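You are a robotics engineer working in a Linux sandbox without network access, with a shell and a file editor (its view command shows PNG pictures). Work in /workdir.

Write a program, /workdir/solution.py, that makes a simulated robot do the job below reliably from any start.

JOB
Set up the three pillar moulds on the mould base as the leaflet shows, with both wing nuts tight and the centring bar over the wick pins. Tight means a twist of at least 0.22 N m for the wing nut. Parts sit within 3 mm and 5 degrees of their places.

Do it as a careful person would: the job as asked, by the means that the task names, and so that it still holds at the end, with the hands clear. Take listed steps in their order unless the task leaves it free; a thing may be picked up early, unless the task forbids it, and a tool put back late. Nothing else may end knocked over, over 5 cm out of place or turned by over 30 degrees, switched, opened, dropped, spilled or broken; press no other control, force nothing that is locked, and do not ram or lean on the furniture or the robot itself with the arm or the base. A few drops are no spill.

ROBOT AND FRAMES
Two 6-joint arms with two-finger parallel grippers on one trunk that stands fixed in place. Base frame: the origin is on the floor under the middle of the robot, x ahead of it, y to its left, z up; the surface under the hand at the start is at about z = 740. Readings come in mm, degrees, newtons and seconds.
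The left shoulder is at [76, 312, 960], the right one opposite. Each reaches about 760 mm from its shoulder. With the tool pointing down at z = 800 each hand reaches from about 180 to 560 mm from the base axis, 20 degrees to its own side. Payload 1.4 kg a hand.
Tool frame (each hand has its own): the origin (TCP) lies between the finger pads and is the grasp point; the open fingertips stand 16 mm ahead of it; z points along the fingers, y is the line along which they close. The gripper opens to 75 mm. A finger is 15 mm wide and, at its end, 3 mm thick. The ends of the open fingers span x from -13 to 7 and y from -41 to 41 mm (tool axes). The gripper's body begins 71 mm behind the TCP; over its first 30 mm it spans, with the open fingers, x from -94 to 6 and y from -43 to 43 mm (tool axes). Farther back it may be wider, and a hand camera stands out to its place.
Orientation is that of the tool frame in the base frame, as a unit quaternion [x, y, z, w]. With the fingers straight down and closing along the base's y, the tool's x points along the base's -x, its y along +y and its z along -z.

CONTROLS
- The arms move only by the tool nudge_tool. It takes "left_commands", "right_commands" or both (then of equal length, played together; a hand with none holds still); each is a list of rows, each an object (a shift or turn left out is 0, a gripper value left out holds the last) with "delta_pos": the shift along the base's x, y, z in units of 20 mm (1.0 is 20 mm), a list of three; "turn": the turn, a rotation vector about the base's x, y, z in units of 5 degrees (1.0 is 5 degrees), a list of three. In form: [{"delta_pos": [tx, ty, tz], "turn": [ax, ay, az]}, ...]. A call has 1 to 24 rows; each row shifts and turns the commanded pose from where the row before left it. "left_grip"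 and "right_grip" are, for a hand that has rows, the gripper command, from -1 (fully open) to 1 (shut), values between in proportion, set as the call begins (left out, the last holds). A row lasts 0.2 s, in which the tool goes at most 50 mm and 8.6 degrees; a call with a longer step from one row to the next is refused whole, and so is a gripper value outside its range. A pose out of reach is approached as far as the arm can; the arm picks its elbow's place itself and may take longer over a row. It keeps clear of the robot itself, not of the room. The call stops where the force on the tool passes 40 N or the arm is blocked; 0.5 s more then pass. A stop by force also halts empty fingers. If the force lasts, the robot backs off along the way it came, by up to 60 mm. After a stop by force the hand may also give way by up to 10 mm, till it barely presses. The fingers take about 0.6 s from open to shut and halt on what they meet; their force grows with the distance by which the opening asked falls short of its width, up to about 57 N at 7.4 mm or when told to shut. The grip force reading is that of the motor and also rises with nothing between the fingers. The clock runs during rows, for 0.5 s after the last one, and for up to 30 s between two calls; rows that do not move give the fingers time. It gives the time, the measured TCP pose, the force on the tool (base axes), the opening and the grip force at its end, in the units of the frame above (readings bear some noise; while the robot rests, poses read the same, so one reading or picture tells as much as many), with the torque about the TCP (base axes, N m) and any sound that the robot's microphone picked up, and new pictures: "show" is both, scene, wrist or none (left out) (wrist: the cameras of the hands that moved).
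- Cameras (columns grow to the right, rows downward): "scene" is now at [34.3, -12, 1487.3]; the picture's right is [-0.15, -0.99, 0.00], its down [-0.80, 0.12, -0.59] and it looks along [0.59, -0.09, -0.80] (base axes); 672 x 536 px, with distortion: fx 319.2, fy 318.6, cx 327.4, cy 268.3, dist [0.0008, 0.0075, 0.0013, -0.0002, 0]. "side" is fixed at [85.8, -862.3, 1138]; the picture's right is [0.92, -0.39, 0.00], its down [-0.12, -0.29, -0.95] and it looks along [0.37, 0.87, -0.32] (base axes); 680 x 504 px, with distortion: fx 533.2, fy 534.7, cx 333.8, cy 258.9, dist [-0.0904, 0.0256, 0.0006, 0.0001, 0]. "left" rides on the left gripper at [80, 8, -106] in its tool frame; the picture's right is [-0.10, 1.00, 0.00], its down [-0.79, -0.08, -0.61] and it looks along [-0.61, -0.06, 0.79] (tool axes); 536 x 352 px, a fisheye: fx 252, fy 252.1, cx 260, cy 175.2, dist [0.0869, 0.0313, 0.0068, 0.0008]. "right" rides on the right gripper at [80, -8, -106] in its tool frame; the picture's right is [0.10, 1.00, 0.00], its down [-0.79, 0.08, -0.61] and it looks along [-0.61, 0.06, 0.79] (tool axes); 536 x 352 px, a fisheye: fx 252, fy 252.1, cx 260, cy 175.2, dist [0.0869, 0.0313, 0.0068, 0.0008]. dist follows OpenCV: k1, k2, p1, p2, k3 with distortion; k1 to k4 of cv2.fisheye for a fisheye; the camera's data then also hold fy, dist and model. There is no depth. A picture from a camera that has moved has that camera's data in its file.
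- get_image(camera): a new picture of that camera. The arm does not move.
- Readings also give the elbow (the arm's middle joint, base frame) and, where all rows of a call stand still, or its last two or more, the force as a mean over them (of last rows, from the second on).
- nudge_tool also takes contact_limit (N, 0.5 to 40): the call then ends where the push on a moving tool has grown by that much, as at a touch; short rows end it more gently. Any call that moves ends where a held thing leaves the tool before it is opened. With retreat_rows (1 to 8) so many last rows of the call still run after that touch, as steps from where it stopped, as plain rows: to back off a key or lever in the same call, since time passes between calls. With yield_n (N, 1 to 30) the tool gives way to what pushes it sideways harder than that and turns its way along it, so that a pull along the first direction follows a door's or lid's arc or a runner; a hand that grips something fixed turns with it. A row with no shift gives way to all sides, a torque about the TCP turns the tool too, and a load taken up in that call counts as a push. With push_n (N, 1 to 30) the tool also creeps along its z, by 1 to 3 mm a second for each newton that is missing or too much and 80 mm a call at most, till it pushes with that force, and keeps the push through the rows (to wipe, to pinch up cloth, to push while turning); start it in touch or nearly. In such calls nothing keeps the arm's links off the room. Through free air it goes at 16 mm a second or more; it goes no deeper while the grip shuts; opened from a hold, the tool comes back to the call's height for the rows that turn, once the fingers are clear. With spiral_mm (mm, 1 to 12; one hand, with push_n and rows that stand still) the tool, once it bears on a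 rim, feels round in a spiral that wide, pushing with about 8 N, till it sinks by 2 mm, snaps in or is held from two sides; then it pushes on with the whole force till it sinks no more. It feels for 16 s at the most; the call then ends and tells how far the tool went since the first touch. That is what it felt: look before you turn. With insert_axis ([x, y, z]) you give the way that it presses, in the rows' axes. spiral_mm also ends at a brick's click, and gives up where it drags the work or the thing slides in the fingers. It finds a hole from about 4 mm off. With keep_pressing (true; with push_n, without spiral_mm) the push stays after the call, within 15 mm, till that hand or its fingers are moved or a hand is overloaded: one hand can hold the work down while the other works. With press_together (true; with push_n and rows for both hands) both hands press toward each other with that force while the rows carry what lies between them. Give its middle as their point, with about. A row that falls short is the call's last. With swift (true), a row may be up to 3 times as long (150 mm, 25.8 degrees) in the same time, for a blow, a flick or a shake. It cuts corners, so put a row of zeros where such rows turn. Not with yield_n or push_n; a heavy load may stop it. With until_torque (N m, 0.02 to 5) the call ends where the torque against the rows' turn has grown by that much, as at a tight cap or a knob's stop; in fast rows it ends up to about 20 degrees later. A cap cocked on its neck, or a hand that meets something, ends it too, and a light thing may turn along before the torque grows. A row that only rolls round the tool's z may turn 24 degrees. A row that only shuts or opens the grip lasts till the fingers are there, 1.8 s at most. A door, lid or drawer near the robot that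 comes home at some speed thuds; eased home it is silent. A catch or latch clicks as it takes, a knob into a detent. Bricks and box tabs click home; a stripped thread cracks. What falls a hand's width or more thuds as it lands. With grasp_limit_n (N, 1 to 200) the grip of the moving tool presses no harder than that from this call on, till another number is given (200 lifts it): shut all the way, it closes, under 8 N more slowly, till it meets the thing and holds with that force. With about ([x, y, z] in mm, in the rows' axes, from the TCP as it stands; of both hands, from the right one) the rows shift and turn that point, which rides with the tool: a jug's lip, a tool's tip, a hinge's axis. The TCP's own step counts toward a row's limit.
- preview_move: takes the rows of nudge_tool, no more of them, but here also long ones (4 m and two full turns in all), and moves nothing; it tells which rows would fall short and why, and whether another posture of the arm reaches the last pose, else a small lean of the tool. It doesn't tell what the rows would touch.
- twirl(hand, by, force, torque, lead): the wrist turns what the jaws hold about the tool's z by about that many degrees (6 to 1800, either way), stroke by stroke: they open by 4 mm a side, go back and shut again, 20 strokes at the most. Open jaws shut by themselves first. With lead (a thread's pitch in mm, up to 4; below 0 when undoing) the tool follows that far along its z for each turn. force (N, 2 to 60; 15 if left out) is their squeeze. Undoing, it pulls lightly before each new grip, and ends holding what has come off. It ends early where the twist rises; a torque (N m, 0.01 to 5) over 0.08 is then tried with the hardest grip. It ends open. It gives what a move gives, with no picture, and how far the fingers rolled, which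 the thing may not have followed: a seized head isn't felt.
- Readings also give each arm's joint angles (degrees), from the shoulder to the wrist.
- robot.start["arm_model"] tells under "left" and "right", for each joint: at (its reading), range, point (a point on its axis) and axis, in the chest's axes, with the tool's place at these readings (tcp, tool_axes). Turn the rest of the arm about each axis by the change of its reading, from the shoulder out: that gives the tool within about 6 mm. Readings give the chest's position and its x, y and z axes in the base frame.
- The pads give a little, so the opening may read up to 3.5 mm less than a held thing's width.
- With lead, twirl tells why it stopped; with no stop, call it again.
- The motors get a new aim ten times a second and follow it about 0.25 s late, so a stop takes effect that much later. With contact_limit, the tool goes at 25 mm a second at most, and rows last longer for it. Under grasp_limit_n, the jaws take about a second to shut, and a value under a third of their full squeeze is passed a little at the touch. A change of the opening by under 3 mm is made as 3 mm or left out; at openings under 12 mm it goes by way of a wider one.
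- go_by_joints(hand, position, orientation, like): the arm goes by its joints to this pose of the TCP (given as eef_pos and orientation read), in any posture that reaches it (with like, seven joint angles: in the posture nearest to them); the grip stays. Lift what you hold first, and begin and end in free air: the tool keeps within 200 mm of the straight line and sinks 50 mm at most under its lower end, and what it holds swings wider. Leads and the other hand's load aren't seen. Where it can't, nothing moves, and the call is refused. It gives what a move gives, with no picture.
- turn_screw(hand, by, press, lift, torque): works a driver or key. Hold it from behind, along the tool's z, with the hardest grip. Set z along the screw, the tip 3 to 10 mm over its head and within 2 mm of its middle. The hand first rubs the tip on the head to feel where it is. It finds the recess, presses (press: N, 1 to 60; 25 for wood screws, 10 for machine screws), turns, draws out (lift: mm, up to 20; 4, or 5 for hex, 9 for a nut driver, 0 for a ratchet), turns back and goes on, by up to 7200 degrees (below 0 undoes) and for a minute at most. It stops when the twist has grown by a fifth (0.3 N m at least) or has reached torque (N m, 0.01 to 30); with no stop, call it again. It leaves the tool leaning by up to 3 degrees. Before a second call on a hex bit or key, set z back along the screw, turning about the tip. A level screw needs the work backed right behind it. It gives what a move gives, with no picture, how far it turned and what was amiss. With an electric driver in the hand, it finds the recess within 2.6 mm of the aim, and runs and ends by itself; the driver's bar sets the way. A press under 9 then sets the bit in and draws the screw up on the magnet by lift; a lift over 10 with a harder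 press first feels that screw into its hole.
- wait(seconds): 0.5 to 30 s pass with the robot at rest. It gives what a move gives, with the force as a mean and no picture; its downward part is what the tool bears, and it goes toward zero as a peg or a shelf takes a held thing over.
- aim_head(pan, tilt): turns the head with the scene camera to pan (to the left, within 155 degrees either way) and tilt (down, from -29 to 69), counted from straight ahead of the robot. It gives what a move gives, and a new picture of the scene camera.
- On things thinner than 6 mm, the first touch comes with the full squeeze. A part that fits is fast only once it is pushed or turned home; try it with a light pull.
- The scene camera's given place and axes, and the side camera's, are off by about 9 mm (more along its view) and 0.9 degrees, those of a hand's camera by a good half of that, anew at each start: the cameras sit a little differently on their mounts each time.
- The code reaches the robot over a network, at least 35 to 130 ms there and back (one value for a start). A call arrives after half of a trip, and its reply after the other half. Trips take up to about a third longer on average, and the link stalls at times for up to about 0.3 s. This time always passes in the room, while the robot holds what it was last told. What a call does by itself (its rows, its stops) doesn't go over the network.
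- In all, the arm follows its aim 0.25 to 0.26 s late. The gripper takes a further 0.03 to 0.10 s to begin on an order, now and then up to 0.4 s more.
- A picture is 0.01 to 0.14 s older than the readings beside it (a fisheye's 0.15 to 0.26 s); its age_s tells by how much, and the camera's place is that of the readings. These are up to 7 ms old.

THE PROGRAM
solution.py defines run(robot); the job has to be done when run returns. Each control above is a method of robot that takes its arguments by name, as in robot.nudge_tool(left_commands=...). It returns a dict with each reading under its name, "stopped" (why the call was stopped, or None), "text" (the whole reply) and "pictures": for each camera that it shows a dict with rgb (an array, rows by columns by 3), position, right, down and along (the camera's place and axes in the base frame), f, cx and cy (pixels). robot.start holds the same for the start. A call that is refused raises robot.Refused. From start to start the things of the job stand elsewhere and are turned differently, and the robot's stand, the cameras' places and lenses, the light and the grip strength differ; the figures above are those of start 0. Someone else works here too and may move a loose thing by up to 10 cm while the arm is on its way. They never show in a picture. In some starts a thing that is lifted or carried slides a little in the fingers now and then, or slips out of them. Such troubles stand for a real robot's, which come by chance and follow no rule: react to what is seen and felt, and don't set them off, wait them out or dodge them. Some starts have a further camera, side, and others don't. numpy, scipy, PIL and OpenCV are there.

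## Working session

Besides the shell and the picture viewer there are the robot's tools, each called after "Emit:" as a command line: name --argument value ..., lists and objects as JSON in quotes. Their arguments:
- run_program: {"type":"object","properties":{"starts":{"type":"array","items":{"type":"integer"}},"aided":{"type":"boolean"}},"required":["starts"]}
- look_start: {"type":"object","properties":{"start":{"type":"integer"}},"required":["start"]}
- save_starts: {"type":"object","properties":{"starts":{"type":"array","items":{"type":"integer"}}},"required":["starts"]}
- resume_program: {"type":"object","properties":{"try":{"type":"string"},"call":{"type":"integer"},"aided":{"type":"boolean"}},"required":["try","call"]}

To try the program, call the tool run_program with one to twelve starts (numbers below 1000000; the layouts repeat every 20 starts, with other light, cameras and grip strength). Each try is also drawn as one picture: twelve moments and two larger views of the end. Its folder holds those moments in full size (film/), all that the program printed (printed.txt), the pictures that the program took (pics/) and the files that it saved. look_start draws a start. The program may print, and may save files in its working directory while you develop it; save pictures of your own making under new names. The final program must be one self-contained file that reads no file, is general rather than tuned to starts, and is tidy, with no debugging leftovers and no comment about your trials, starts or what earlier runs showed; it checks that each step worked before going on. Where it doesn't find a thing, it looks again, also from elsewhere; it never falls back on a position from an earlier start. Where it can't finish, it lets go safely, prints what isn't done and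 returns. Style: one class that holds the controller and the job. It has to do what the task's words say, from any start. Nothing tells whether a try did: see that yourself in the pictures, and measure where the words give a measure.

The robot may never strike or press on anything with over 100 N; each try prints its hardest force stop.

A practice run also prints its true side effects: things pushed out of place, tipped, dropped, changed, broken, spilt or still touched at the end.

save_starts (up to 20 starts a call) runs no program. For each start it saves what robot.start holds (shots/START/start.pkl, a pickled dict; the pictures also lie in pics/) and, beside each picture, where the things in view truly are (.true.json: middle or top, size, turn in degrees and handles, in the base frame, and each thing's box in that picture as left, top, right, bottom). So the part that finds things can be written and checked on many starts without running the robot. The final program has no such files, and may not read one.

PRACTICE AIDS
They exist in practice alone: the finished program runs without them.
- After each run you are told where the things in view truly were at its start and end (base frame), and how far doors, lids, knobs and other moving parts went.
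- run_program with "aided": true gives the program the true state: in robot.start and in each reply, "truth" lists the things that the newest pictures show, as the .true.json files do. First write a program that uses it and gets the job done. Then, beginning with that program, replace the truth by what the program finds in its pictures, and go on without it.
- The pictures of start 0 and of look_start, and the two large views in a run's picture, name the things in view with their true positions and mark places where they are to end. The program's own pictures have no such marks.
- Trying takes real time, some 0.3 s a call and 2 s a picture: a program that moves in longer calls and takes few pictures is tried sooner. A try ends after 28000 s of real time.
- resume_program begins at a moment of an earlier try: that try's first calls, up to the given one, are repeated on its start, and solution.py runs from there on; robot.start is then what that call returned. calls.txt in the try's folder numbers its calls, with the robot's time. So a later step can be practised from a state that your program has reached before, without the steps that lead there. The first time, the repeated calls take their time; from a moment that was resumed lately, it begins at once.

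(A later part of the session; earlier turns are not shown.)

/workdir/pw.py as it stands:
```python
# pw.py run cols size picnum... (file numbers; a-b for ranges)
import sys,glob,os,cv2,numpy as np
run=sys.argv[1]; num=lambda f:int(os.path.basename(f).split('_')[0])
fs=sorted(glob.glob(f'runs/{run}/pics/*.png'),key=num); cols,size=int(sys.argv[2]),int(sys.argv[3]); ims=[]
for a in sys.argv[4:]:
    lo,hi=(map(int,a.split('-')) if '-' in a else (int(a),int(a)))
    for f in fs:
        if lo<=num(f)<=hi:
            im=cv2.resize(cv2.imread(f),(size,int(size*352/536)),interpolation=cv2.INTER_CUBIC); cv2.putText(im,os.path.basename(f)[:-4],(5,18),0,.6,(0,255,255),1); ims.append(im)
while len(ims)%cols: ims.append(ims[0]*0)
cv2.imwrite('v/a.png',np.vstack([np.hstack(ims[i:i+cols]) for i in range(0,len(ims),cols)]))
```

View /workdir/v/a.png

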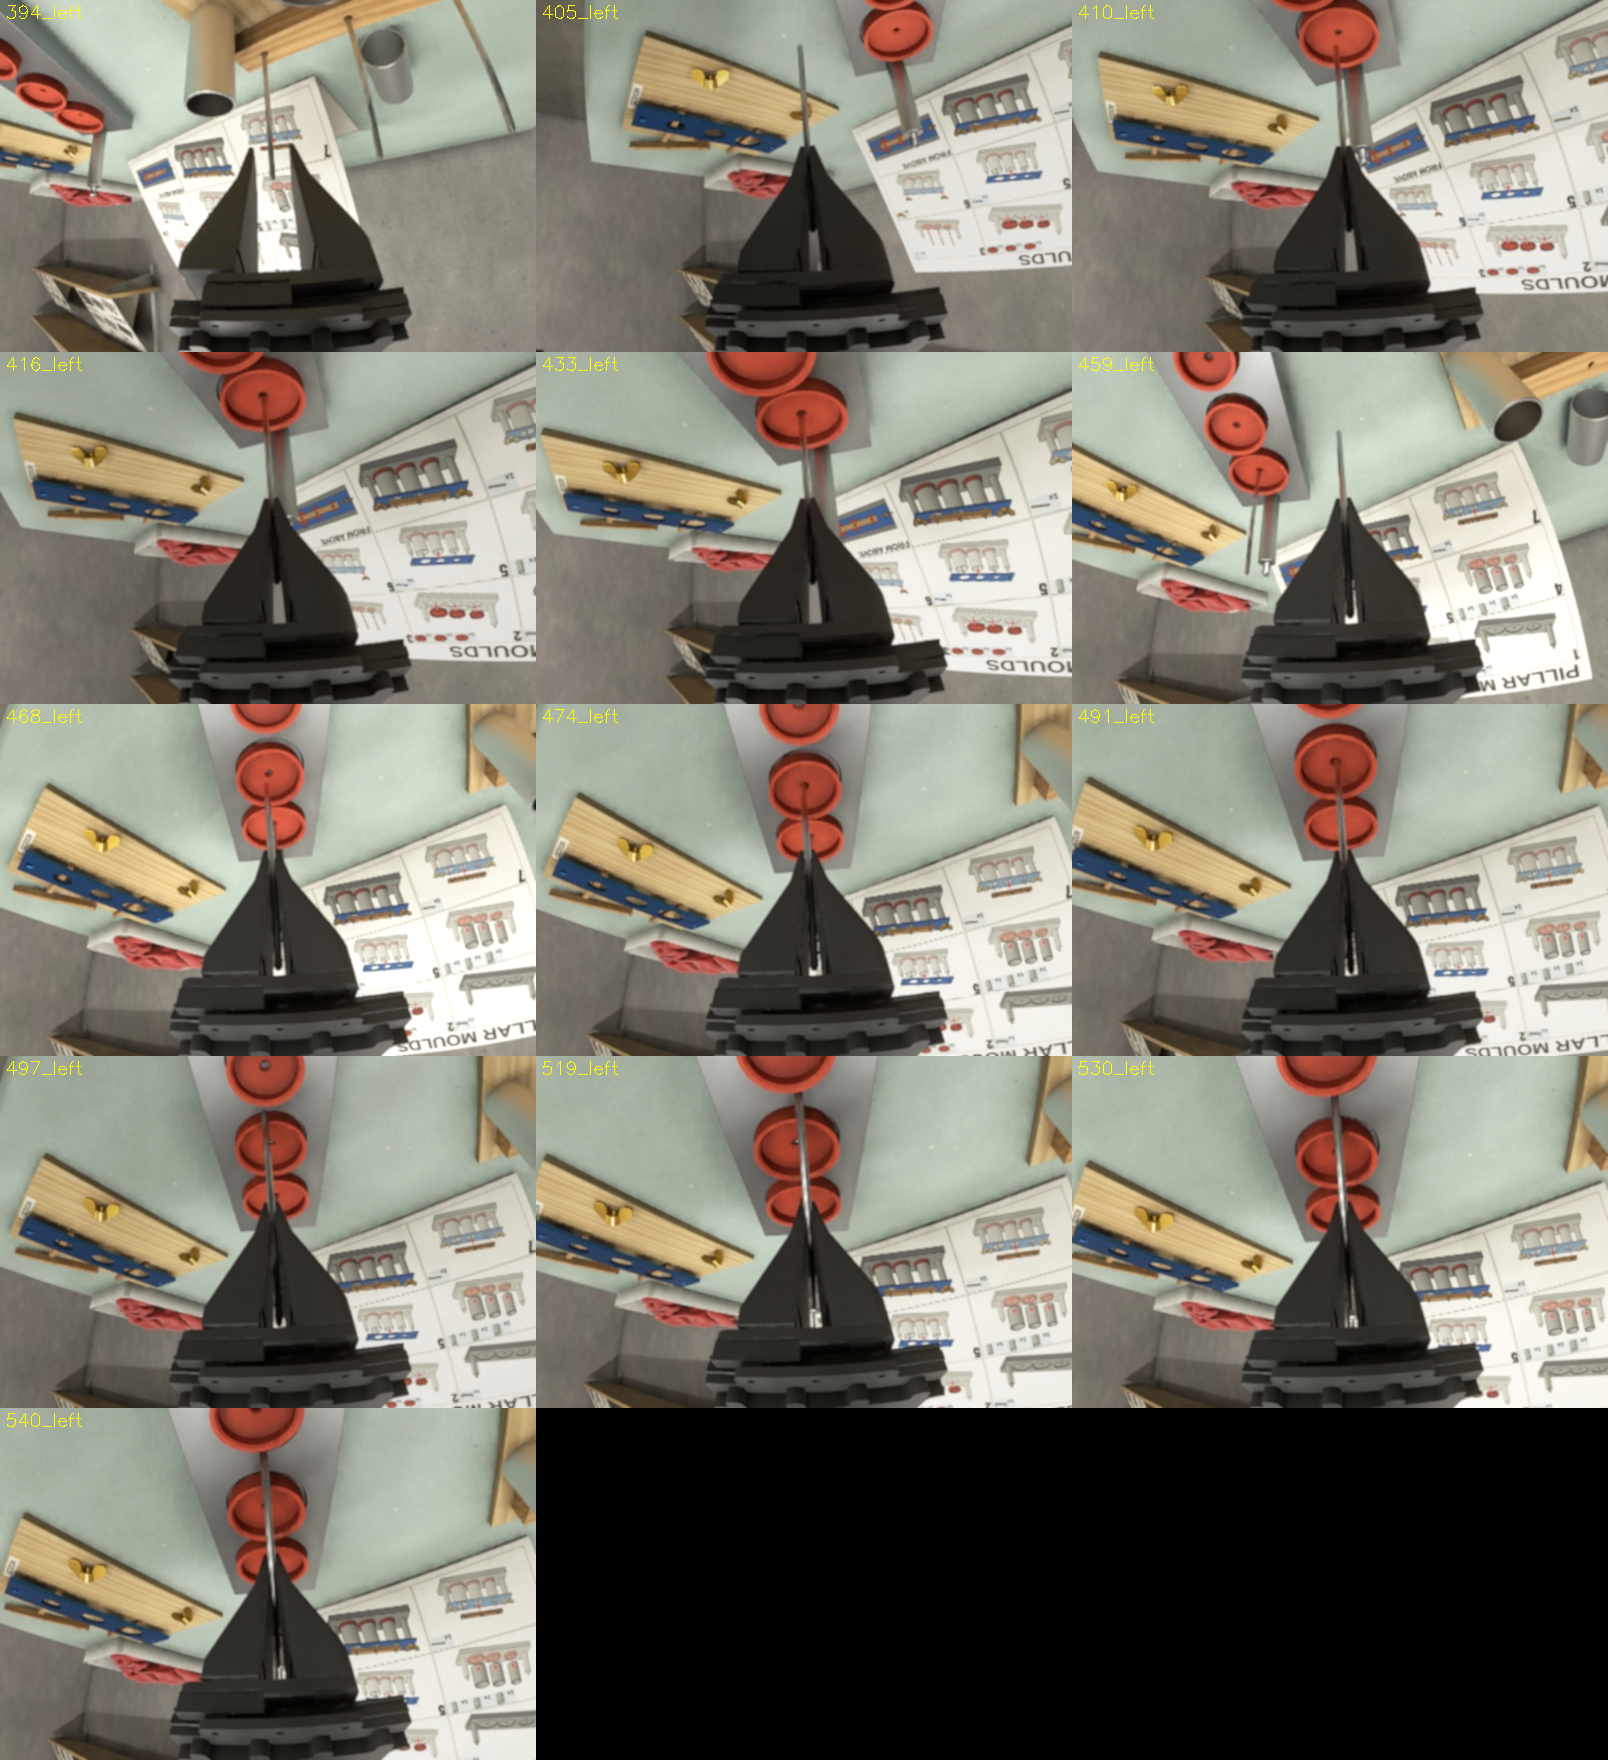

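```bash
cd /workdir && python pw.py 057_start514 3 536 544-610 && cp v/a.png v/b.png && python pw.py 057_start512 3 536 473-614
```

```text
(no output)
```

View /workdir/v/b.png

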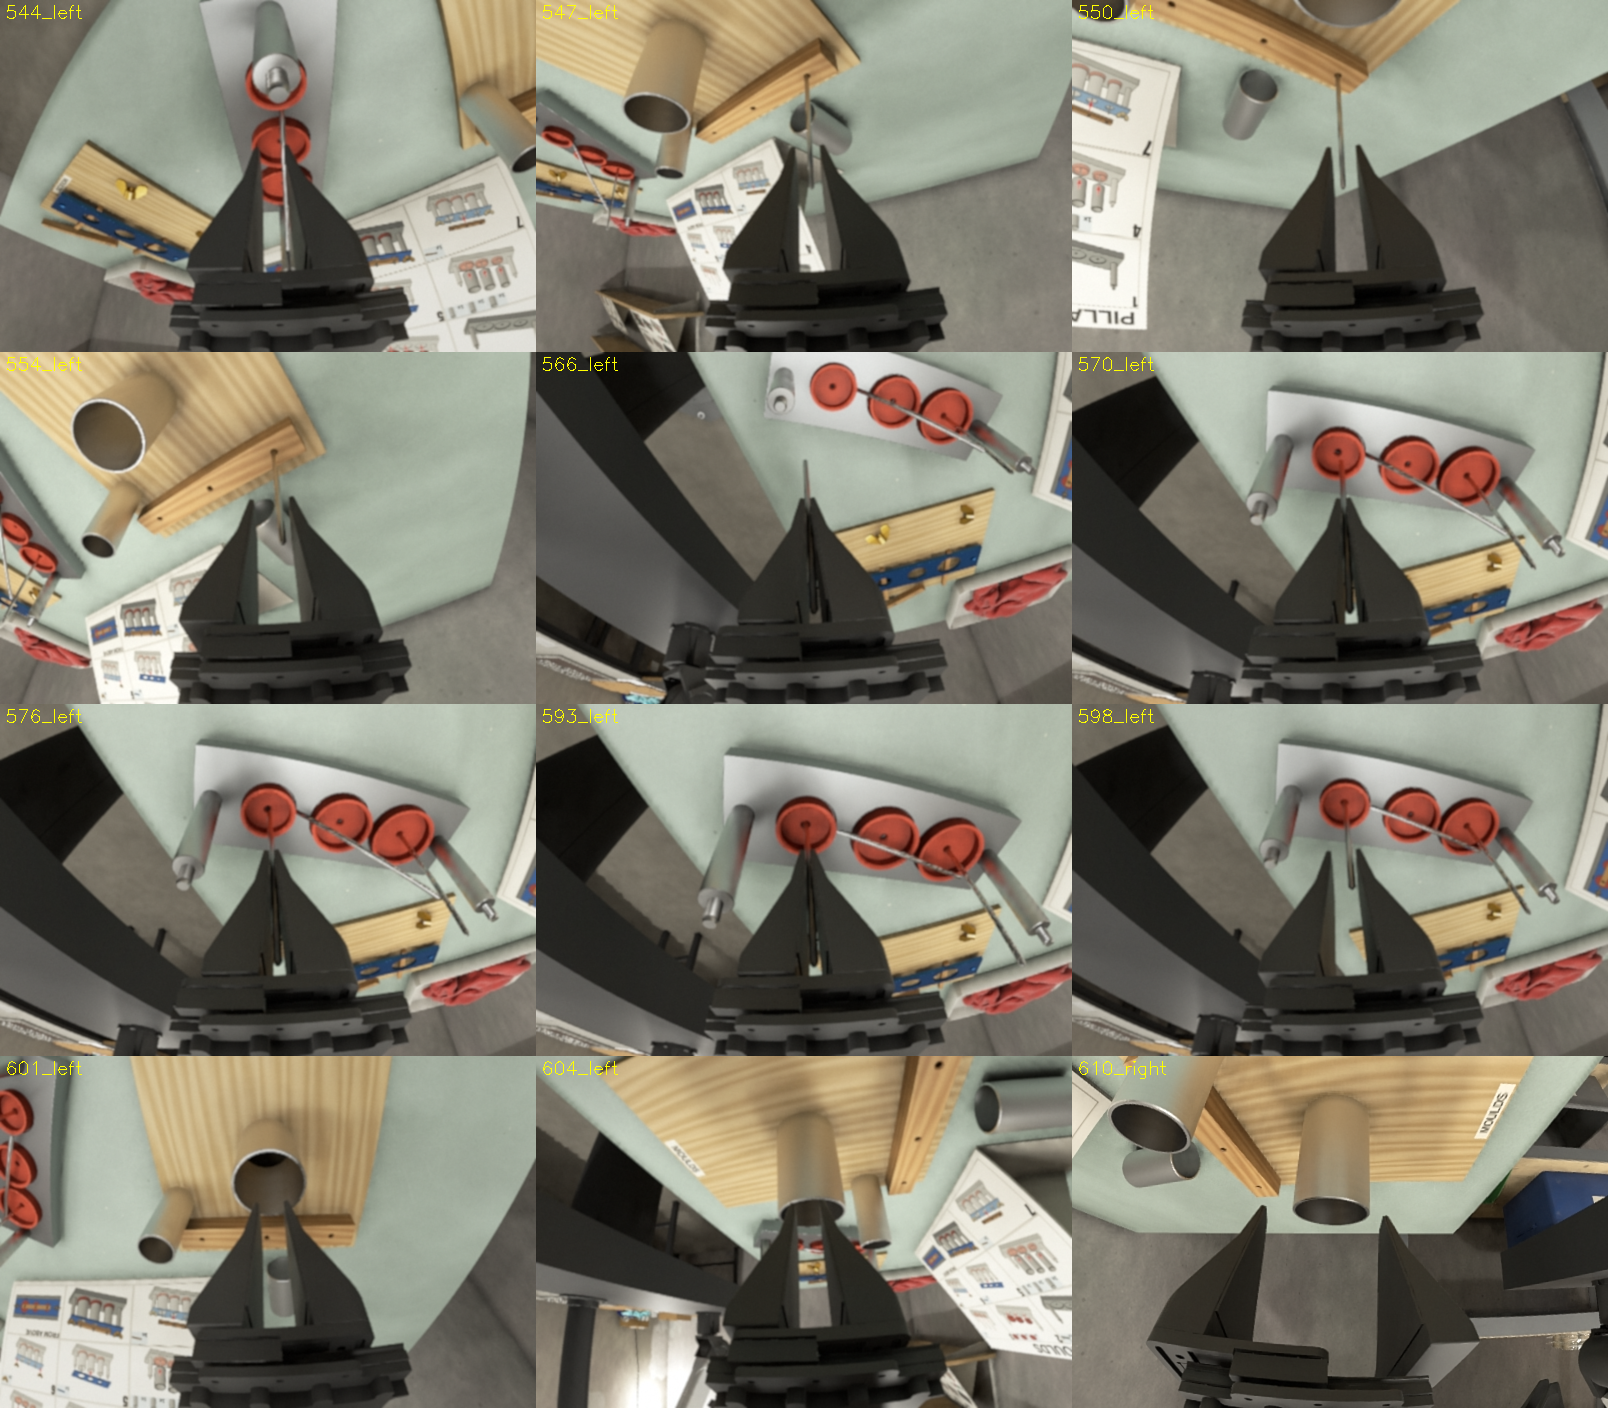

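View /workdir/v/a.png

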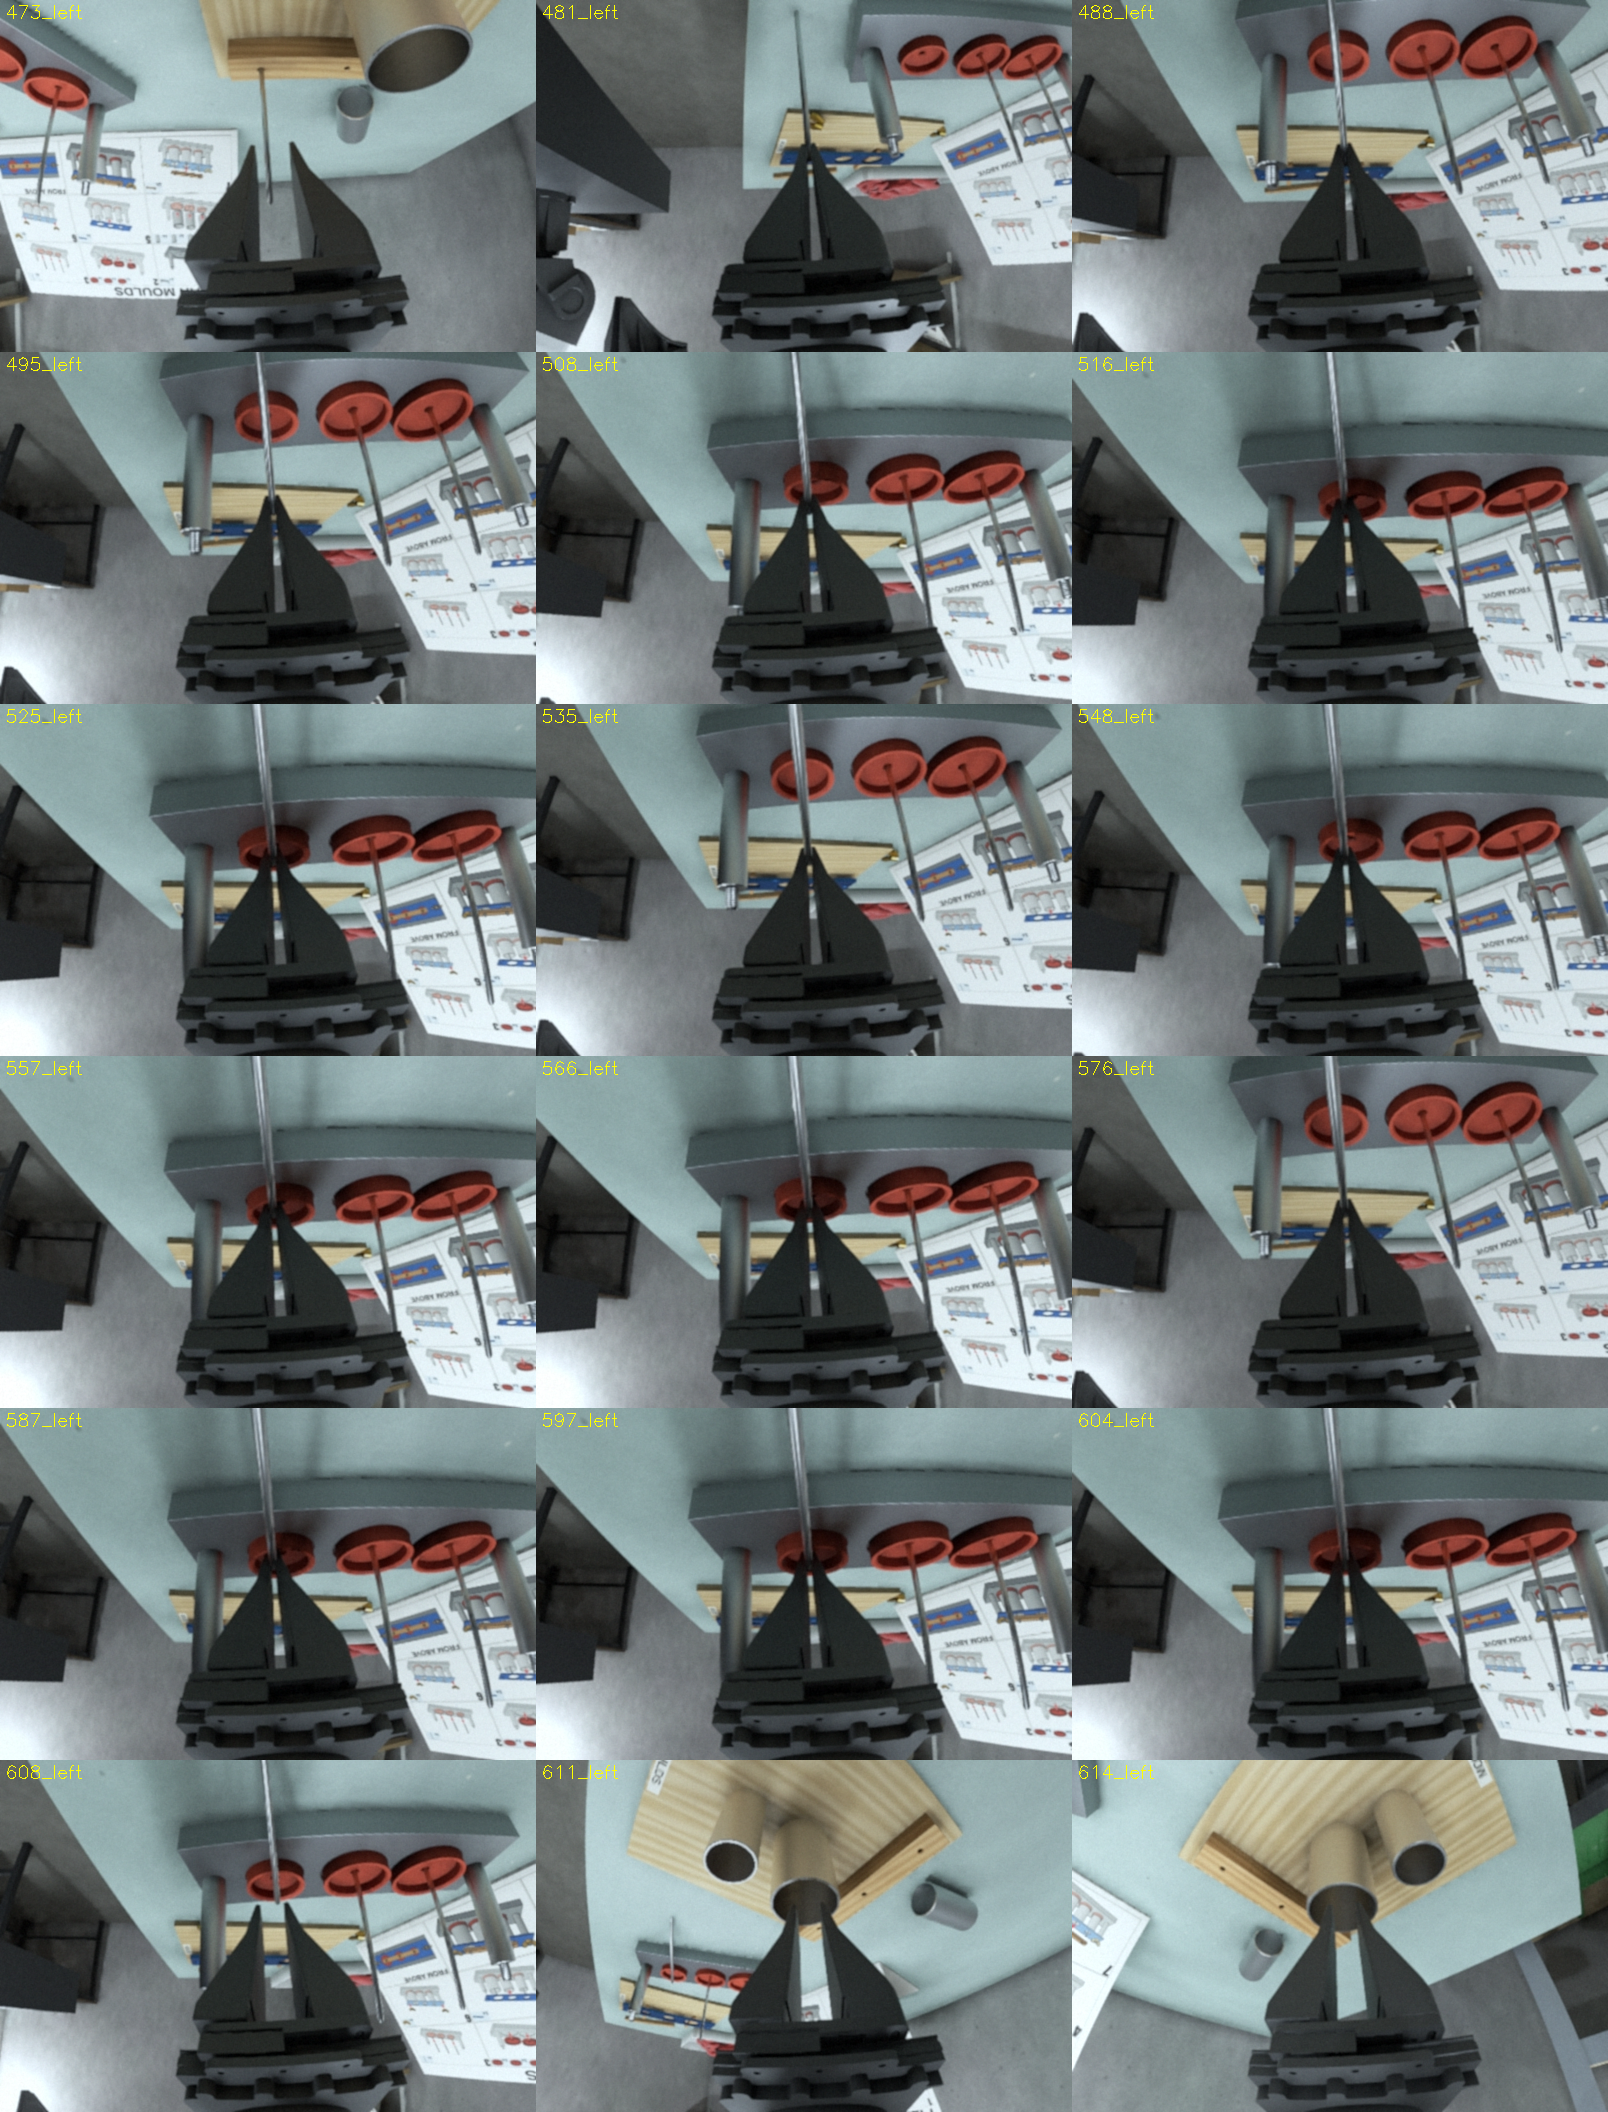

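```bash
cd /workdir && grep -n "def make_pin" -B2 -A28 src/shapes.py && grep -n "def make_seal" -A25 src/shapes.py && grep -n "def make_thing" -A16 src/shapes.py && grep -n "def grasps_\|def fan\|def grasp" -A14 src/shapes.py | head -60; cat all.py | head -120
```

```text
112-
113-
114:def make_pin(size):
115-    grasps = [grasp(Z * z, tilt, 4, cost=(z - 70) / 8) for tilt in range(6, 67, 5) for z in (70, 80, 90, 100)]
116-    grasps += [grasp(Z * 120, tilt, 4, pad=(-2, 0, 10), cost=20) for tilt in range(0, 61, 15)]
117-    lying = frame(R=turn(Y * 90))
118-    for tilt in (-45, -33, -22, 0):
119-        g = tip_grasp(put(lying, Z * 85) - 2 * Z, tilt, 4, 180, cost=16)
120-        g.T, g.touch = inv(lying) @ g.T, True
121-        grasps.append(g)
122-    return make_thing('pin', [rod(2, 0, 126)], [drum(2, 0, 126)], name=size + ' wick pin',
123-                      home=frame([SIZES[size][0], 0, PIN_FOOT]),
124-                      same=np.r_[ROUND, ROUND @ frame(Z * 126, turn(X * 180))],
125-                      grasps=grasps, pinches=[([Z * 30, Z * 96], Y, 4)], flat=True, force=200,
126-                      rise=31, mouth=17.5, push=22, leans=[0, 90], looks=[(90, 2, 'grey', range(0, 180, 3))])
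127-
128-
129-def make_tube(size):
130-    x, r = SIZES[size]
131-    shape = [rod(r - 3.55, 0, 80, style='limb'), rod(r - 5.05, 0, 80, sign=-1)]
132-    grasps = [grasp(Z * 67, tilt, 2 * r - 8) for tilt in range(-48, 85, 12)]
133-    looks = [(0, 84, 'shade', [0]), (90, r - 6, 'metal', range(0, 180, 10)), (50, 35, 'metal', range(0, 360, 20))]
134-    return make_thing('tube', shape, [drum(r - 4, 0, 77)], name=size + ' tube', home=frame([x, 0, SEAL_FLOOR]),
135-                      same=np.r_[ROUND, ROUND @ frame(Z * 80, turn(X * 180))],
136-                      grasps=grasps, pinches=[([Z * 8, Z * 72], Y, 2 * r - 8)], force=15,
137-                      rise=122, mouth=9, shake=5, leans=[0, 90], looks=looks, rivals=15, enough=400)
138-
139-
140-def make_plate():
141-    shape = [box((-118, 118), (-28, 28), (0, 6))]
142-    shape += [rod(r - 6.5, 0, 6, x, sign=-1) for x, r in SIZES.values()]
104:def make_seal(size):
105-    x, r = SIZES[size]
106-    shape = [rod(r, 0, 13, tint='red'), rod(2.4, 0, 4, sign=-1, style=None), rod(r - 3.2, 4, 13, sign=-1, style=None)]
107-    grasps = [tip_grasp(np.array([0, side * (r - 1.6), 6.]), tilt, 3, middle=True)
108-              for side in (-1, 1) for tilt in (-24, -12, 0, 12, 24, 36, 46)]
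109-    return make_thing('seal', shape, [drum(r, 0, 13)], name=size + ' seal', home=frame([x, 0, FLOOR]), same=ROUND,
110-                      grasps=grasps, pinches=[([(0, 0, 6)] * 2, Y, 2 * r)], force=20, give=[2.5, .4, 1.2, 2, 2, .5],
111-                      rise=7, mouth=1.5, looks=[(0, 13, 'red', [0])])
112-
113-
114-def make_pin(size):
115-    grasps = [grasp(Z * z, tilt, 4, cost=(z - 70) / 8) for tilt in range(6, 67, 5) for z in (70, 80, 90, 100)]
116-    grasps += [grasp(Z * 120, tilt, 4, pad=(-2, 0, 10), cost=20) for tilt in range(0, 61, 15)]
117-    lying = frame(R=turn(Y * 90))
118-    for tilt in (-45, -33, -22, 0):
119-        g = tip_grasp(put(lying, Z * 85) - 2 * Z, tilt, 4, 180, cost=16)
120-        g.T, g.touch = inv(lying) @ g.T, True
121-        grasps.append(g)
122-    return make_thing('pin', [rod(2, 0, 126)], [drum(2, 0, 126)], name=size + ' wick pin',
123-                      home=frame([SIZES[size][0], 0, PIN_FOOT]),
124-                      same=np.r_[ROUND, ROUND @ frame(Z * 126, turn(X * 180))],
125-                      grasps=grasps, pinches=[([Z * 30, Z * 96], Y, 4)], flat=True, force=200,
126-                      rise=31, mouth=17.5, push=22, leans=[0, 90], looks=[(90, 2, 'grey', range(0, 180, 3))])
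127-
128-
129-def make_tube(size):
22:def make_thing(kind, shape, blocks, **more):
23-    """A thing with its shape for the cameras, its blocks to keep clear of, and its pose T once that is known.
24-
25-    looks: how it may show on the table (lean, height, tint, turns); rivals: how many other spots may look as like it;
26-    sure and enough: the score, and the pixels of edge, from which it counts as found.
27-    Parts also have home, their place on the base; same, the motions that leave them alike; grasps and pinches;
28-    force, of the grip; give, how far they may shift in it; rise and mouth, the heights over home at which they are
29-    clear of all and at which they begin to go in; push and shake, with which they are pressed home."""
30-    usual = dict(kind=kind, name=kind, shape=shape, blocks=np.array(blocks, float), slope=np.eye(3), T=None,
31-                 footprint=None, rivals=5, sure=.6, enough=60, leans=[0], grasps=[], pinches=[], flat=False, push=4,
32-                 shake=3, give=[1.2, .3, 1.2, .7, 1.5, .7], seated=False, tried=[], phantoms=[], misses=0)
33-    return Bag(**{**usual, **more})
34-
35-
36-def grasp(at, tilt, width, yaw=0., pad=(-2, 0, 5), cost=0.):
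37-    """A way to hold a part: the pads' point lies at a point of the part, the tool leans about its closing line."""
38-    R = pointing(yaw, tilt)
36:def grasp(at, tilt, width, yaw=0., pad=(-2, 0, 5), cost=0.):
37-    """A way to hold a part: the pads' point lies at a point of the part, the tool leans about its closing line."""
38-    R = pointing(yaw, tilt)
39-    return Bag(T=frame(at - R @ pad, R), pad=np.array(pad, float), width=width, gape=16, touch=False, rough=False,
40-               twist=frame(), cost=cost + ((tilt - 8) / 25) ** 2)
41-
42-
43-def tip_grasp(at, tilt, width, yaw=0., cost=0., middle=False):
44-    """A grasp with the very tips, whose lowest corner comes down to the point's height."""
45-    x = np.interp(tilt, [-40, 0, 40], [-7, -2.5, 3] if middle else [-6.5, -1, 5.5])
46-    lift = max((6.5 - x) * np.sin(np.radians(tilt)), (-7.6 - x) * np.sin(np.radians(tilt)))
47-    return grasp(at + Z * lift, tilt, width, yaw, (x, 0, 16), cost)
48-
49-
50-def corners(part):
def script(m):
    m.run()
```

```bash
cd /workdir && cat src/vis.py
```

```text
"""Sets up three pillar moulds on their base: seals, wick pins, tubes, clamp plate, wing nuts and centring bar.

Things are found by fitting the edges of their shapes to the pictures. The arms and hand cameras are first calibrated
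against the base and the two boards, and each later picture of one of these corrects the hand's place again.
Lengths are in mm, angles in degrees; T is a 4 x 4 pose, R a rotation, P an array of points and q a posture.
"""
from functools import lru_cache
from types import SimpleNamespace as Bag

import cv2
import numpy as np
from numpy.linalg import norm
from scipy.optimize import least_squares
from scipy.spatial import ConvexHull
from scipy.spatial.transform import Rotation

X, Y, Z = np.eye(3)


# Geometry

def unit(v):
    v = np.asarray(v, float)
    return v / (norm(v, axis=-1, keepdims=True) + 1e-12)


def cross(a, b):
    """The cross product along the last axis; for small arrays much quicker than numpy's."""
    return a[..., [1, 2, 0]] * b[..., [2, 0, 1]] - a[..., [2, 0, 1]] * b[..., [1, 2, 0]]


def turn(v):
    """Rotation matrix of a rotation vector in degrees."""
    return cv2.Rodrigues(np.radians(np.asarray(v, float)))[0]


def turn_of(R):
    """Rotation vectors in degrees of one or many rotation matrices."""
    return np.degrees([cv2.Rodrigues(M)[0] for M in R.reshape(-1, 3, 3)]).reshape(R.shape[:-1])


def frame(p=(0, 0, 0), R=None):
    T = np.eye(4)
    T[:3, 3] = p
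    if R is not None:
        T[:3, :3] = R
    return T


def inv(T):
    return frame(-T[:3, 3] @ T[:3, :3], T[:3, :3].T)


def put(T, P):
    """The points P of the frame T in outer axes."""
    return np.asarray(P, float) @ T[:3, :3].T + T[:3, 3]


def moved(T, d):
    """T shifted by d[:3] and turned by d[3:] about its own origin, in outer axes."""
    return frame(T[:3, 3] + d[:3], turn(d[3:]) @ T[:3, :3])


def gap(A, B):
    """The d with moved(B, d) == A."""
    return np.concatenate([(A - B)[..., :3, 3], turn_of(A[..., :3, :3] @ B[..., :3, :3].swapaxes(-1, -2))], -1)


def spin(axis, degrees):
    """Rotation matrices about one axis for an array of angles."""
    x, y, z = axis
    K = np.array([[0, -z, y], [z, 0, -x], [-y, x, 0]])
    a = np.radians(degrees)[..., None, None]
    return np.eye(3) + np.sin(a) * K + (1 - np.cos(a)) * (K @ K)


def angle(axis, a, b):
    """The angle from a to b about the axis, in degrees."""
    return np.degrees(np.arctan2(cross(a, b) @ axis, (a * b).sum(-1) - (a @ axis) * (b @ axis)))


def heading(T):
    """The turn of a pose about the vertical, without its lean."""
    return spin(Z, angle(Z, X, T[:3, 0]))


def wrap(degrees, period=360):
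    return (degrees + period / 2) % period - period / 2


def frames(p, R):
    """An array of poses from arrays of places and axes."""
    T = np.zeros(np.broadcast_shapes(np.shape(p)[:-1], np.shape(R)[:-2]) + (4, 4))
    T[..., :3, :3], T[..., :3, 3], T[..., 3, 3] = R, p, 1
    return T


def spread(*axes):
    """All combinations of the given values, one flat array for each axis."""
    return [a.ravel() for a in np.meshgrid(*(np.asarray(a, float) for a in axes), indexing='ij')]


# Shapes and how cameras see them

BRASSY = .56
CHANNELS = {None: [1, 1, 1, 0, 0], 'red': [0, 0, 0, 1, 0], 'brass': [0, 0, 0, 0, 1]}


def solid(points, sign=1, style='step', pitch=3.0, tint=None):
    """A convex body (sign 1) or cavity (sign -1) with sample points along its edges."""
    points = np.asarray(points, float)
    hull = ConvexHull(points)
    normals = hull.equations[:, :3]
    rows = []
    for i, face in enumerate(hull.simplices):
        for k, j in enumerate(hull.neighbors[i]):
            if j > i and normals[i] @ normals[j] < .99999:
                a, b = points[np.delete(face, k)]
                length = norm(b - a)
                n = max(1, round(length / pitch))
                rows += [np.r_[a + (b - a) * (s + .5) / n, (b - a) / length, normals[i], normals[j], length / n]
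                         for s in range(n)]
    return Bag(sign=sign, style=style, tint=tint, planes=np.unique(hull.equations.round(5), axis=0),
               edges=np.array(rows), points=points[hull.vertices], centre=points.mean(0),
               reach=norm(points - points.mean(0), axis=1).max())


def ring(r, z, x=0., n=None):
    """Points on a level circle."""
    a = np.linspace(0, 2 * np.pi, n or (48 if r > 12 else 24 if r > 3 else 16), endpoint=False)
    r = r / np.cos(a[1] / 2) ** .7
    return np.c_[x + r * np.cos(a), r * np.sin(a), z + 0 * a]


def rod(r, z0, z1, x=0., r1=None, **more):
    """An upright cylinder or cone."""
    low = ring(r, z0, x)
    return solid(np.r_[low, ring(r1 or r, z1, x, len(low))], **more)


def box(xs, ys, zs, **more):
    return solid([(x, y, z) for x in xs for y in ys for z in zs], **more)


def depth_in(solids, P, D, start=.15, end=None):
    """How much material the rays P + t D pass for t from start to end."""
    total = np.zeros(len(P))
    end = np.full(len(P), 1e4) if end is None else end
    for s in solids:
        w = s.centre - P
        near = np.flatnonzero((w * w).sum(1) - (w * D).sum(1) ** 2 < s.reach ** 2)
        if len(near):
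            rate = D[near] @ s.planes[:, :3].T
            t = -(P[near] @ s.planes[:, :3].T + s.planes[:, 3]) / np.where(abs(rate) < 1e-9, 1e-9, rate)
            t0 = np.maximum(np.where(rate <= -1e-9, t, -1e9).max(1), start)
            t1 = np.minimum(np.where(rate > -1e-9, t, 1e9).min(1), end[near])
            total[near] += s.sign * np.maximum(t1 - t0, 0)
    return total


def make_view(pic, white=1.):
    """A picture with its camera, freed of the colour cast, and the channels in which edges are sought."""
    rgb = pic['rgb']
    axes = Rotation.from_matrix(np.array([pic['right'], pic['down'], pic['along']], float).T).as_matrix()
    v = Bag(rgb=rgb, T=frame(pic['position'], axes), f=(pic['f'], pic.get('fy', pic['f'])),
            c=(pic['cx'], pic['cy']), k=list(pic.get('dist', [0] * 5)),
            fish=pic.get('model') == 'fisheye', size=np.array(rgb.shape[1::-1]))
    v.smooth = cv2.GaussianBlur((rgb / white).astype(np.float32), (0, 0), .6)
    v.level = float(np.percentile(v.smooth[..., 1], 80))
    r, g, b = np.moveaxis(v.smooth, 2, 0) * (180 / v.level)
    v.channels = np.dstack([(r + g + b) / 3, 1.6 * (r - g), 1.1 * ((r + g) / 2 - b),
                            *(np.minimum(tint_map(v, tint), 1.1) * 120 for tint in ('red', 'brass'))])
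    v.free = np.ones(rgb.shape[:2], np.uint8)
    return v


def tint_map(v, tint):
    """How well each pixel answers to a tint, from about 0 to about 1."""
    r, g, b = np.moveaxis(v.smooth, 2, 0)
    total = r + g + b + .15 * v.level
    if tint == 'brass':
        brass = (np.minimum(r, g) - b) / total / .24
        glare = np.clip((v.rgb[..., 1].astype(np.float32) - 218) / 55, 0, 1)
        patches = cv2.connectedComponents((brass + glare > BRASSY).astype(np.uint8))[1]
        share = np.bincount(patches.ravel(), (brass > BRASSY).ravel()) / np.maximum(np.bincount(patches.ravel()), 1)
        return brass + glare * (share > .1)[patches]
    return {'red': lambda: (r - g) / total / .33,
            'blue': lambda: (b - r) / total / .3,
            'wood': lambda: np.minimum((r - b) / total / .1, 3 - 4 * tint_map(v, 'red')),
            'grey': lambda: np.minimum(1.3 - (2 * g - r - b) / total / .03, 2 - abs(r - b) / total / .04),
            'metal': lambda: np.maximum(1.5 * tint_map(v, 'grey'),
                                        np.minimum(3.6 - 4 * g / v.level, 4 - abs(r - b) / total / .03)),
            'gold': lambda: (tint_map(v, 'brass') - .5) / .2,
            'shade': lambda: 2 - g / v.level / .4}[tint]()


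def lens(v, C):
    """Pixels of points given in the camera's frame."""
    k, (x, y, z) = v.k, np.moveaxis(C, -1, 0)
    if v.fish:
        r = np.sqrt(x * x + y * y) + 1e-9
        t = np.minimum(np.arctan2(r, z), 1.6)
        tt = t * t
        m = t * (1 + tt * (k[0] + tt * (k[1] + tt * (k[2] + tt * k[3])))) / r
        x, y = x * m, y * m
    else:
        x, y = np.clip([x, y] / np.maximum(z, 1), -2, 2)
        rr = x * x + y * y
        m = 1 + rr * (k[0] + rr * (k[1] + rr * k[4]))
        x, y = x * m + 2 * k[2] * x * y + k[3] * (rr + 2 * x * x), y * m + 2 * k[3] * x * y + k[2] * (rr + 2 * y * y)
    return np.stack([x * v.f[0] + v.c[0], y * v.f[1] + v.c[1]], -1)


def pixel(v, P):
    """Pixels of points given in the base frame."""
    return lens(v, put(inv(v.T), P))


def ray(v, uv):
    """The direction of sight through a pixel."""
    uv = np.asarray(uv, float)
    w = (uv - v.c) / v.f
    for _ in range(40):
        r = norm(w, axis=-1, keepdims=True) + 1e-9
        C = np.concatenate([w * np.sin(r) / r, np.cos(r)] if v.fish else [w, r * 0 + 1], -1)
        w = w + .5 * (uv - lens(v, C * 100)) / v.f
    return unit(C) @ v.T[:3, :3].T


def at_height(v, uv, z):
    """The point of the level z that a pixel shows."""
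    d = ray(v, uv)
    return v.T[:3, 3] + d * ((z - v.T[2, 3]) / np.minimum(d[..., 2], -.05))[..., None]


def sample(image, uv):
    """The values of an image at an array of pixels."""
    flat = uv.reshape(-1, 2).astype(np.float32)
    flat = np.r_[flat, np.zeros((-len(flat) % 512, 2), np.float32)].reshape(-1, 512, 2)
    out = cv2.remap(image, flat, None, cv2.INTER_LINEAR, borderMode=cv2.BORDER_REPLICATE)
    return out.reshape((-1,) + image.shape[2:])[:uv.size // 2].reshape(uv.shape[:-1] + image.shape[2:])


def edges_seen(v, shape, T, bodies):
    """The edge points of a shape at T that the view should show; of a tinted shape only its silhouette."""
    eye = put(inv(T), v.T[:3, 3])
    rows = []
    for s in shape:
        if s.style:
            e = s.edges
            d = eye - e[:, :3]
            limb = (d * e[:, 6:9]).sum(1) * (d * e[:, 9:12]).sum(1) < 0
            sharp = (e[:, 6:9] * e[:, 9:12]).sum(1) < .8
            keep = limb if s.tint or s.style == 'limb' else sharp | (limb & (s.sign > 0))
            if s.style in ('line', 'top'):
                keep = e[:, 2] > s.points[:, 2].max() - .01
            e = e[keep]
            manner = np.tile([s.style == 'line', *CHANNELS[s.tint]], (len(e), 1))
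            rows.append(np.c_[put(T, e[:, :3]), e[:, 3:6] @ T[:3, :3].T, e[:, 12], manner])
    e = np.concatenate(rows)
    uv = pixel(v, e[:, :3])
    ok = ((uv > 3) & (uv < v.size - 4)).all(1)
    ok[ok] = v.free[tuple(uv[ok, ::-1].round().astype(int).T)] > 0
    for body, at in bodies:
        Q = put(inv(at), e[ok, :3])
        D = put(inv(at), v.T[:3, 3]) - Q
        start = -300 if body is shape and shape[0].tint else .15
        ok[ok] = depth_in(body, Q, unit(D), start, norm(D, axis=1)) < .3
    return e[ok]


def outline(v, shape, T, others=(), mates=()):
    """What the view should show of a shape at T and of the mates that are fixed to it, with the others in the way."""
    bodies = [(shape, T), *((mate, T @ at) for mate, at in mates)]
    e = np.concatenate([edges_seen(v, *body, [*bodies, *others]) for body in bodies])
    uv = pixel(v, e[:, :3])
    along = pixel(v, e[:, :3] + .1 * e[:, 3:6]) - uv
    return Bag(P=put(inv(T), e[:, :3]), uv=uv, normal=unit(along[:, ::-1] * [1, -1]), line=e[:, 7] > 0,
               channels=e[:, 8:], span=np.minimum(norm(along, axis=1) * 10 * e[:, 6], 6))


def profiles(v, o, reach):
    """Edge strength across each outline point, every half pixel."""
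    s = np.arange(-2 * reach - 3, 2 * reach + 3.1) / 2
    along = o.normal[:, ::-1] * [1, -1]
    uv = o.uv[:, None, None] + o.normal[:, None, None] * s[:, None, None] + along[:, None, None] * np.c_[[-1, 0, 1]]
    I = sample(v.channels, uv).mean(2) * o.channels[:, None]
    step = norm(I[:, 4:-2] - I[:, 2:-4], axis=2)
    dip = np.maximum(np.minimum(I[:, 6:, 0], I[:, :-6, 0]) - I[:, 3:-3, 0], 0)
    dip = np.where(dip > 0, (I[:, 6:, 0] + I[:, :-6, 0]) / 2 - I[:, 3:-3, 0], 0)
    return s[3:-3], np.where(o.line[:, None], dip, step)


def match(v, o, reach):
    """The nearest clear edge across each outline point: its offset in pixels and its weight."""
    s, g = profiles(v, o, reach)
    mid, before, after = g[:, 1:-1], g[:, :-2], g[:, 2:]
    worth = (mid >= before) * (mid > after) * mid / (mid + 12) * np.exp(-(s[1:-1] / reach) ** 2)
    i = np.arange(len(g)), worth.argmax(1)
    offset = s[1:-1][i[1]] + .25 * (after[i] - before[i]) / np.maximum(2 * mid[i] - before[i] - after[i], 1e-3)
    weight = (worth[i] > 0) * mid[i] ** 2 / (mid[i] ** 2 + 36)
    return np.clip(offset, -reach, reach), weight


def fit(views, shape, T, doubt, others=(), reaches=(5, 3, 2, 2), prior=None, slack=.01, mates=()):
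    """Move the shape till its edges lie on those in the views.

    doubt is how far (mm, degrees) the prior may be off; each view may be shifted by about slack mm."""
    prior = T if prior is None else prior
    n = 6 + 2 * len(views)
    stiff = np.diag([0] * 6 + [(norm(v.T[:3, 3] - T[:3, 3]) / v.f[0] / slack) ** 2 for v in views for _ in 'uv'])
    stiff[:6, :6] = np.diag(1 / np.array(doubt, float) ** 2) if np.ndim(doubt) == 1 else np.linalg.inv(doubt)
    shifts = np.zeros((len(views), 2))
    for reach in reaches:
        rows, misses, weights, spans = [], [], [], []
        for i, v in enumerate(views):
            o = outline(v, shape, T, others, mates)
            if len(o.P) > 5:
                A = np.zeros((len(o.P), n))
                A[:, :6] = np.transpose([((pixel(v, put(moved(T, d), o.P)) - o.uv) * o.normal).sum(1) * 20
                                         for d in np.eye(6) / 20])
                A[:, 6 + 2 * i:8 + 2 * i] = o.normal
                o.uv = o.uv + shifts[i]
                offset, weight = match(v, o, reach)
                rows, misses, weights, spans = rows + [A], misses + [-offset], weights + [weight], spans + [o.span]
        if not rows:
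            return Bag(T=T, score=0., seen=0., info=stiff[:6, :6])
        A, r, weight, span = map(np.concatenate, (rows, misses, weights, spans))
        d = np.zeros(n)
        for soft in (reach / 2, reach / 3, reach / 4, reach / 5):
            w = .5 * weight * span / (1 + ((r + A @ d) / soft) ** 2)
            info = A.T @ (A * w[:, None]) + stiff
            d = -np.linalg.solve(info, A.T @ (w * r) + stiff @ np.r_[gap(T, prior), shifts.ravel()])
        T, shifts = moved(T, d[:6]), shifts + d[6:].reshape(-1, 2)
    return Bag(T=T, score=(weight * span) @ np.exp(-(r + A @ d) ** 2) / span.sum(), seen=span.sum(),
               info=np.linalg.inv(np.linalg.inv(info)[:6, :6]))


def best_of(fits):
    return max(fits, key=lambda f: f.score)


def grain(image):
    """Edge direction as a doubled-angle vector that saturates with contrast."""
    gx, gy = (cv2.Sobel(image, -1, *d).reshape(image.shape[:2] + (-1,)) / 8 for d in ((1, 0), (0, 1)))
    return np.dstack([(gx * gx - gy * gy).sum(2), 2 * (gx * gy).sum(2)]) / ((gx * gx + gy * gy).sum(2) + 30)[..., None]


def slide(views, shape, T, reach, others=(), mates=(), turns=(0,), level=False):
    """The pose that the views bear out best within reach pixels, across the line of sight or on the level."""
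    outlines = [outline(v, shape, T, others, mates) for v in views]
    P = np.concatenate([o.P for o in outlines])
    if len(P) < 6:
        return T
    middle, last = put(T, P).mean(0), views[-1]
    axis = Z if level else unit(middle - last.T[:3, 3])
    across = unit(np.cross(axis, X if level else last.T[:3, 1]))
    a, b, spins = spread(*[np.arange(-reach, reach + .1, 1.5)] * 2, turns)
    R = spin(axis, spins)
    shifts = (np.outer(a, across) + np.outer(b, np.cross(axis, across))) * norm(middle - last.T[:3, 3]) / last.f[0]
    poses, votes = frames(middle + shifts - R @ middle, R) @ T, 0
    stride = 1 + len(P) // 400
    for v, o in zip(views, outlines):
        if len(o.P):
            if not hasattr(v, 'grain'):
                v.grain = cv2.GaussianBlur(grain(v.channels[..., :3]) * v.free[..., None], (0, 0), 1.2)
            doubled = np.c_[o.normal[:, 0] ** 2 - o.normal[:, 1] ** 2, 2 * o.normal.prod(1)] * o.span[:, None]
            points = np.insert(o.P, 3, 1, axis=1)[::stride].astype(np.float32)
            batches = np.array_split((inv(v.T) @ poses)[:, :3].swapaxes(1, 2).astype(np.float32), 1 + len(poses) // 400)
            grains = (sample(v.grain, lens(v, points @ B)).reshape(len(B), -1) for B in batches)
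            votes = votes + np.concatenate([g @ doubled[::stride].ravel() for g in grains])
    return poses[np.argmax(votes * (1 - .15 * (a * a + b * b) / reach ** 2))]
```

```bash
cd /workdir && cat mk.py && cat src/dev.py 2>/dev/null | head -150; ls src; ls runs | tr '\n' ' '
```

```text
# mk.py [script.py [run call]]
import sys,base64
def body(f):
    t=open(f).read(); return (t.split('#--\n',1)[1] if '#--\n' in t else t).strip('\n')
main='\n\n\n'.join(body('src/'+f+'.py') for f in ('vis','kin','shapes','seek','ctl'))+'\n\n'+body('src/find.py')+'\n\n'+body('src/job.py')+'\n'
open('core.py','w').write(main)
if len(sys.argv)>1:
    st='STATES = {}'
    if len(sys.argv)>2:
        b=lambda f:base64.b64encode(open(f'runs/{sys.argv[2]}/{f}.pkl','rb').read()).decode()
        st=f"STATES = dict(state='{b('state'+sys.argv[3])}', start='{b('start')}')"
    main+='\n\n'+st+'\n'+body('devtail.py')+'\n'+body(sys.argv[1])+'\n'
open('solution.py','w').write(main)
ctl.py
find.py
job.py
kin.py
seek.py
shapes.py
vis.py
002_start0 003_start18 003_start5 004_start5 005_start5 006_start0 007_start19 008_start1 008_start14 008_start5 008_start9 009_start12 009_start16 009_start7 009_start9 010_start12 011_start12 011_start16 011_start29 011_start7 012_start1 013_start1 014_start1 015_start1 015_start14 015_start3 016_start1 017_start1 018_start1 019_start1 020_start1 021_start1 022_start1 023_start1 024_start1 025_start1 026_start1 026_start14 026_start3 027_start1 028_start1 029_start1 030_start0 030_start10 030_start2 030_start3 030_start4 030_start5 030_start6 030_start7 030_start8 030_start9 031_start1 031_start11 031_start12 031_start13 031_start14 031_start15 031_start16 031_start17 031_start18 031_start19 032_start0 032_start1 032_start11 032_start13 032_start17 032_start2 032_start3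 032_start4 032_start6 032_start8 033_start3 034_start3 035_start13 036_start10 036_start12 036_start16 036_start3 036_start5 036_start7 036_start9 037_start3 038_start12 038_start23 038_start3 039_start23 040_start16 040_start17 040_start3 040_start6 040_start7 040_start9 041_start6 042_start6 043_start6 044_start0 044_start1 044_start11 044_start15 044_start19 044_start2 045_start1 045_start13 045_start14 045_start16 045_start17 045_start18 045_start2 045_start4 045_start6 045_start8 046_start103 046_start105 046_start107 046_start109 046_start110 046_start111 046_start112 046_start13 046_start16 046_start17 046_start2 046_start6 047_start200 047_start201 047_start203 047_start204 047_start208 047_start209 047_start214 047_start215 047_start218 047_start219 048_start214 048_start218 049_start214 050_start302 050_start305 050_start306 050_start307 050_start310 050_start311 050_start312 050_start313 050_start316 050_start317 051_start306 051_start307 051_start313 051_start317 052_start17 053_start400 053_start403 053_start406 053_start407 053_start409 053_start412 053_start413 053_start414 053_start417 053_start419 054_start412 055_start403 055_start412 056_start503 057_start501 057_start502 057_start504 057_start505 057_start508 057_start512 057_start514 057_start515 057_start518 057_start523 
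```

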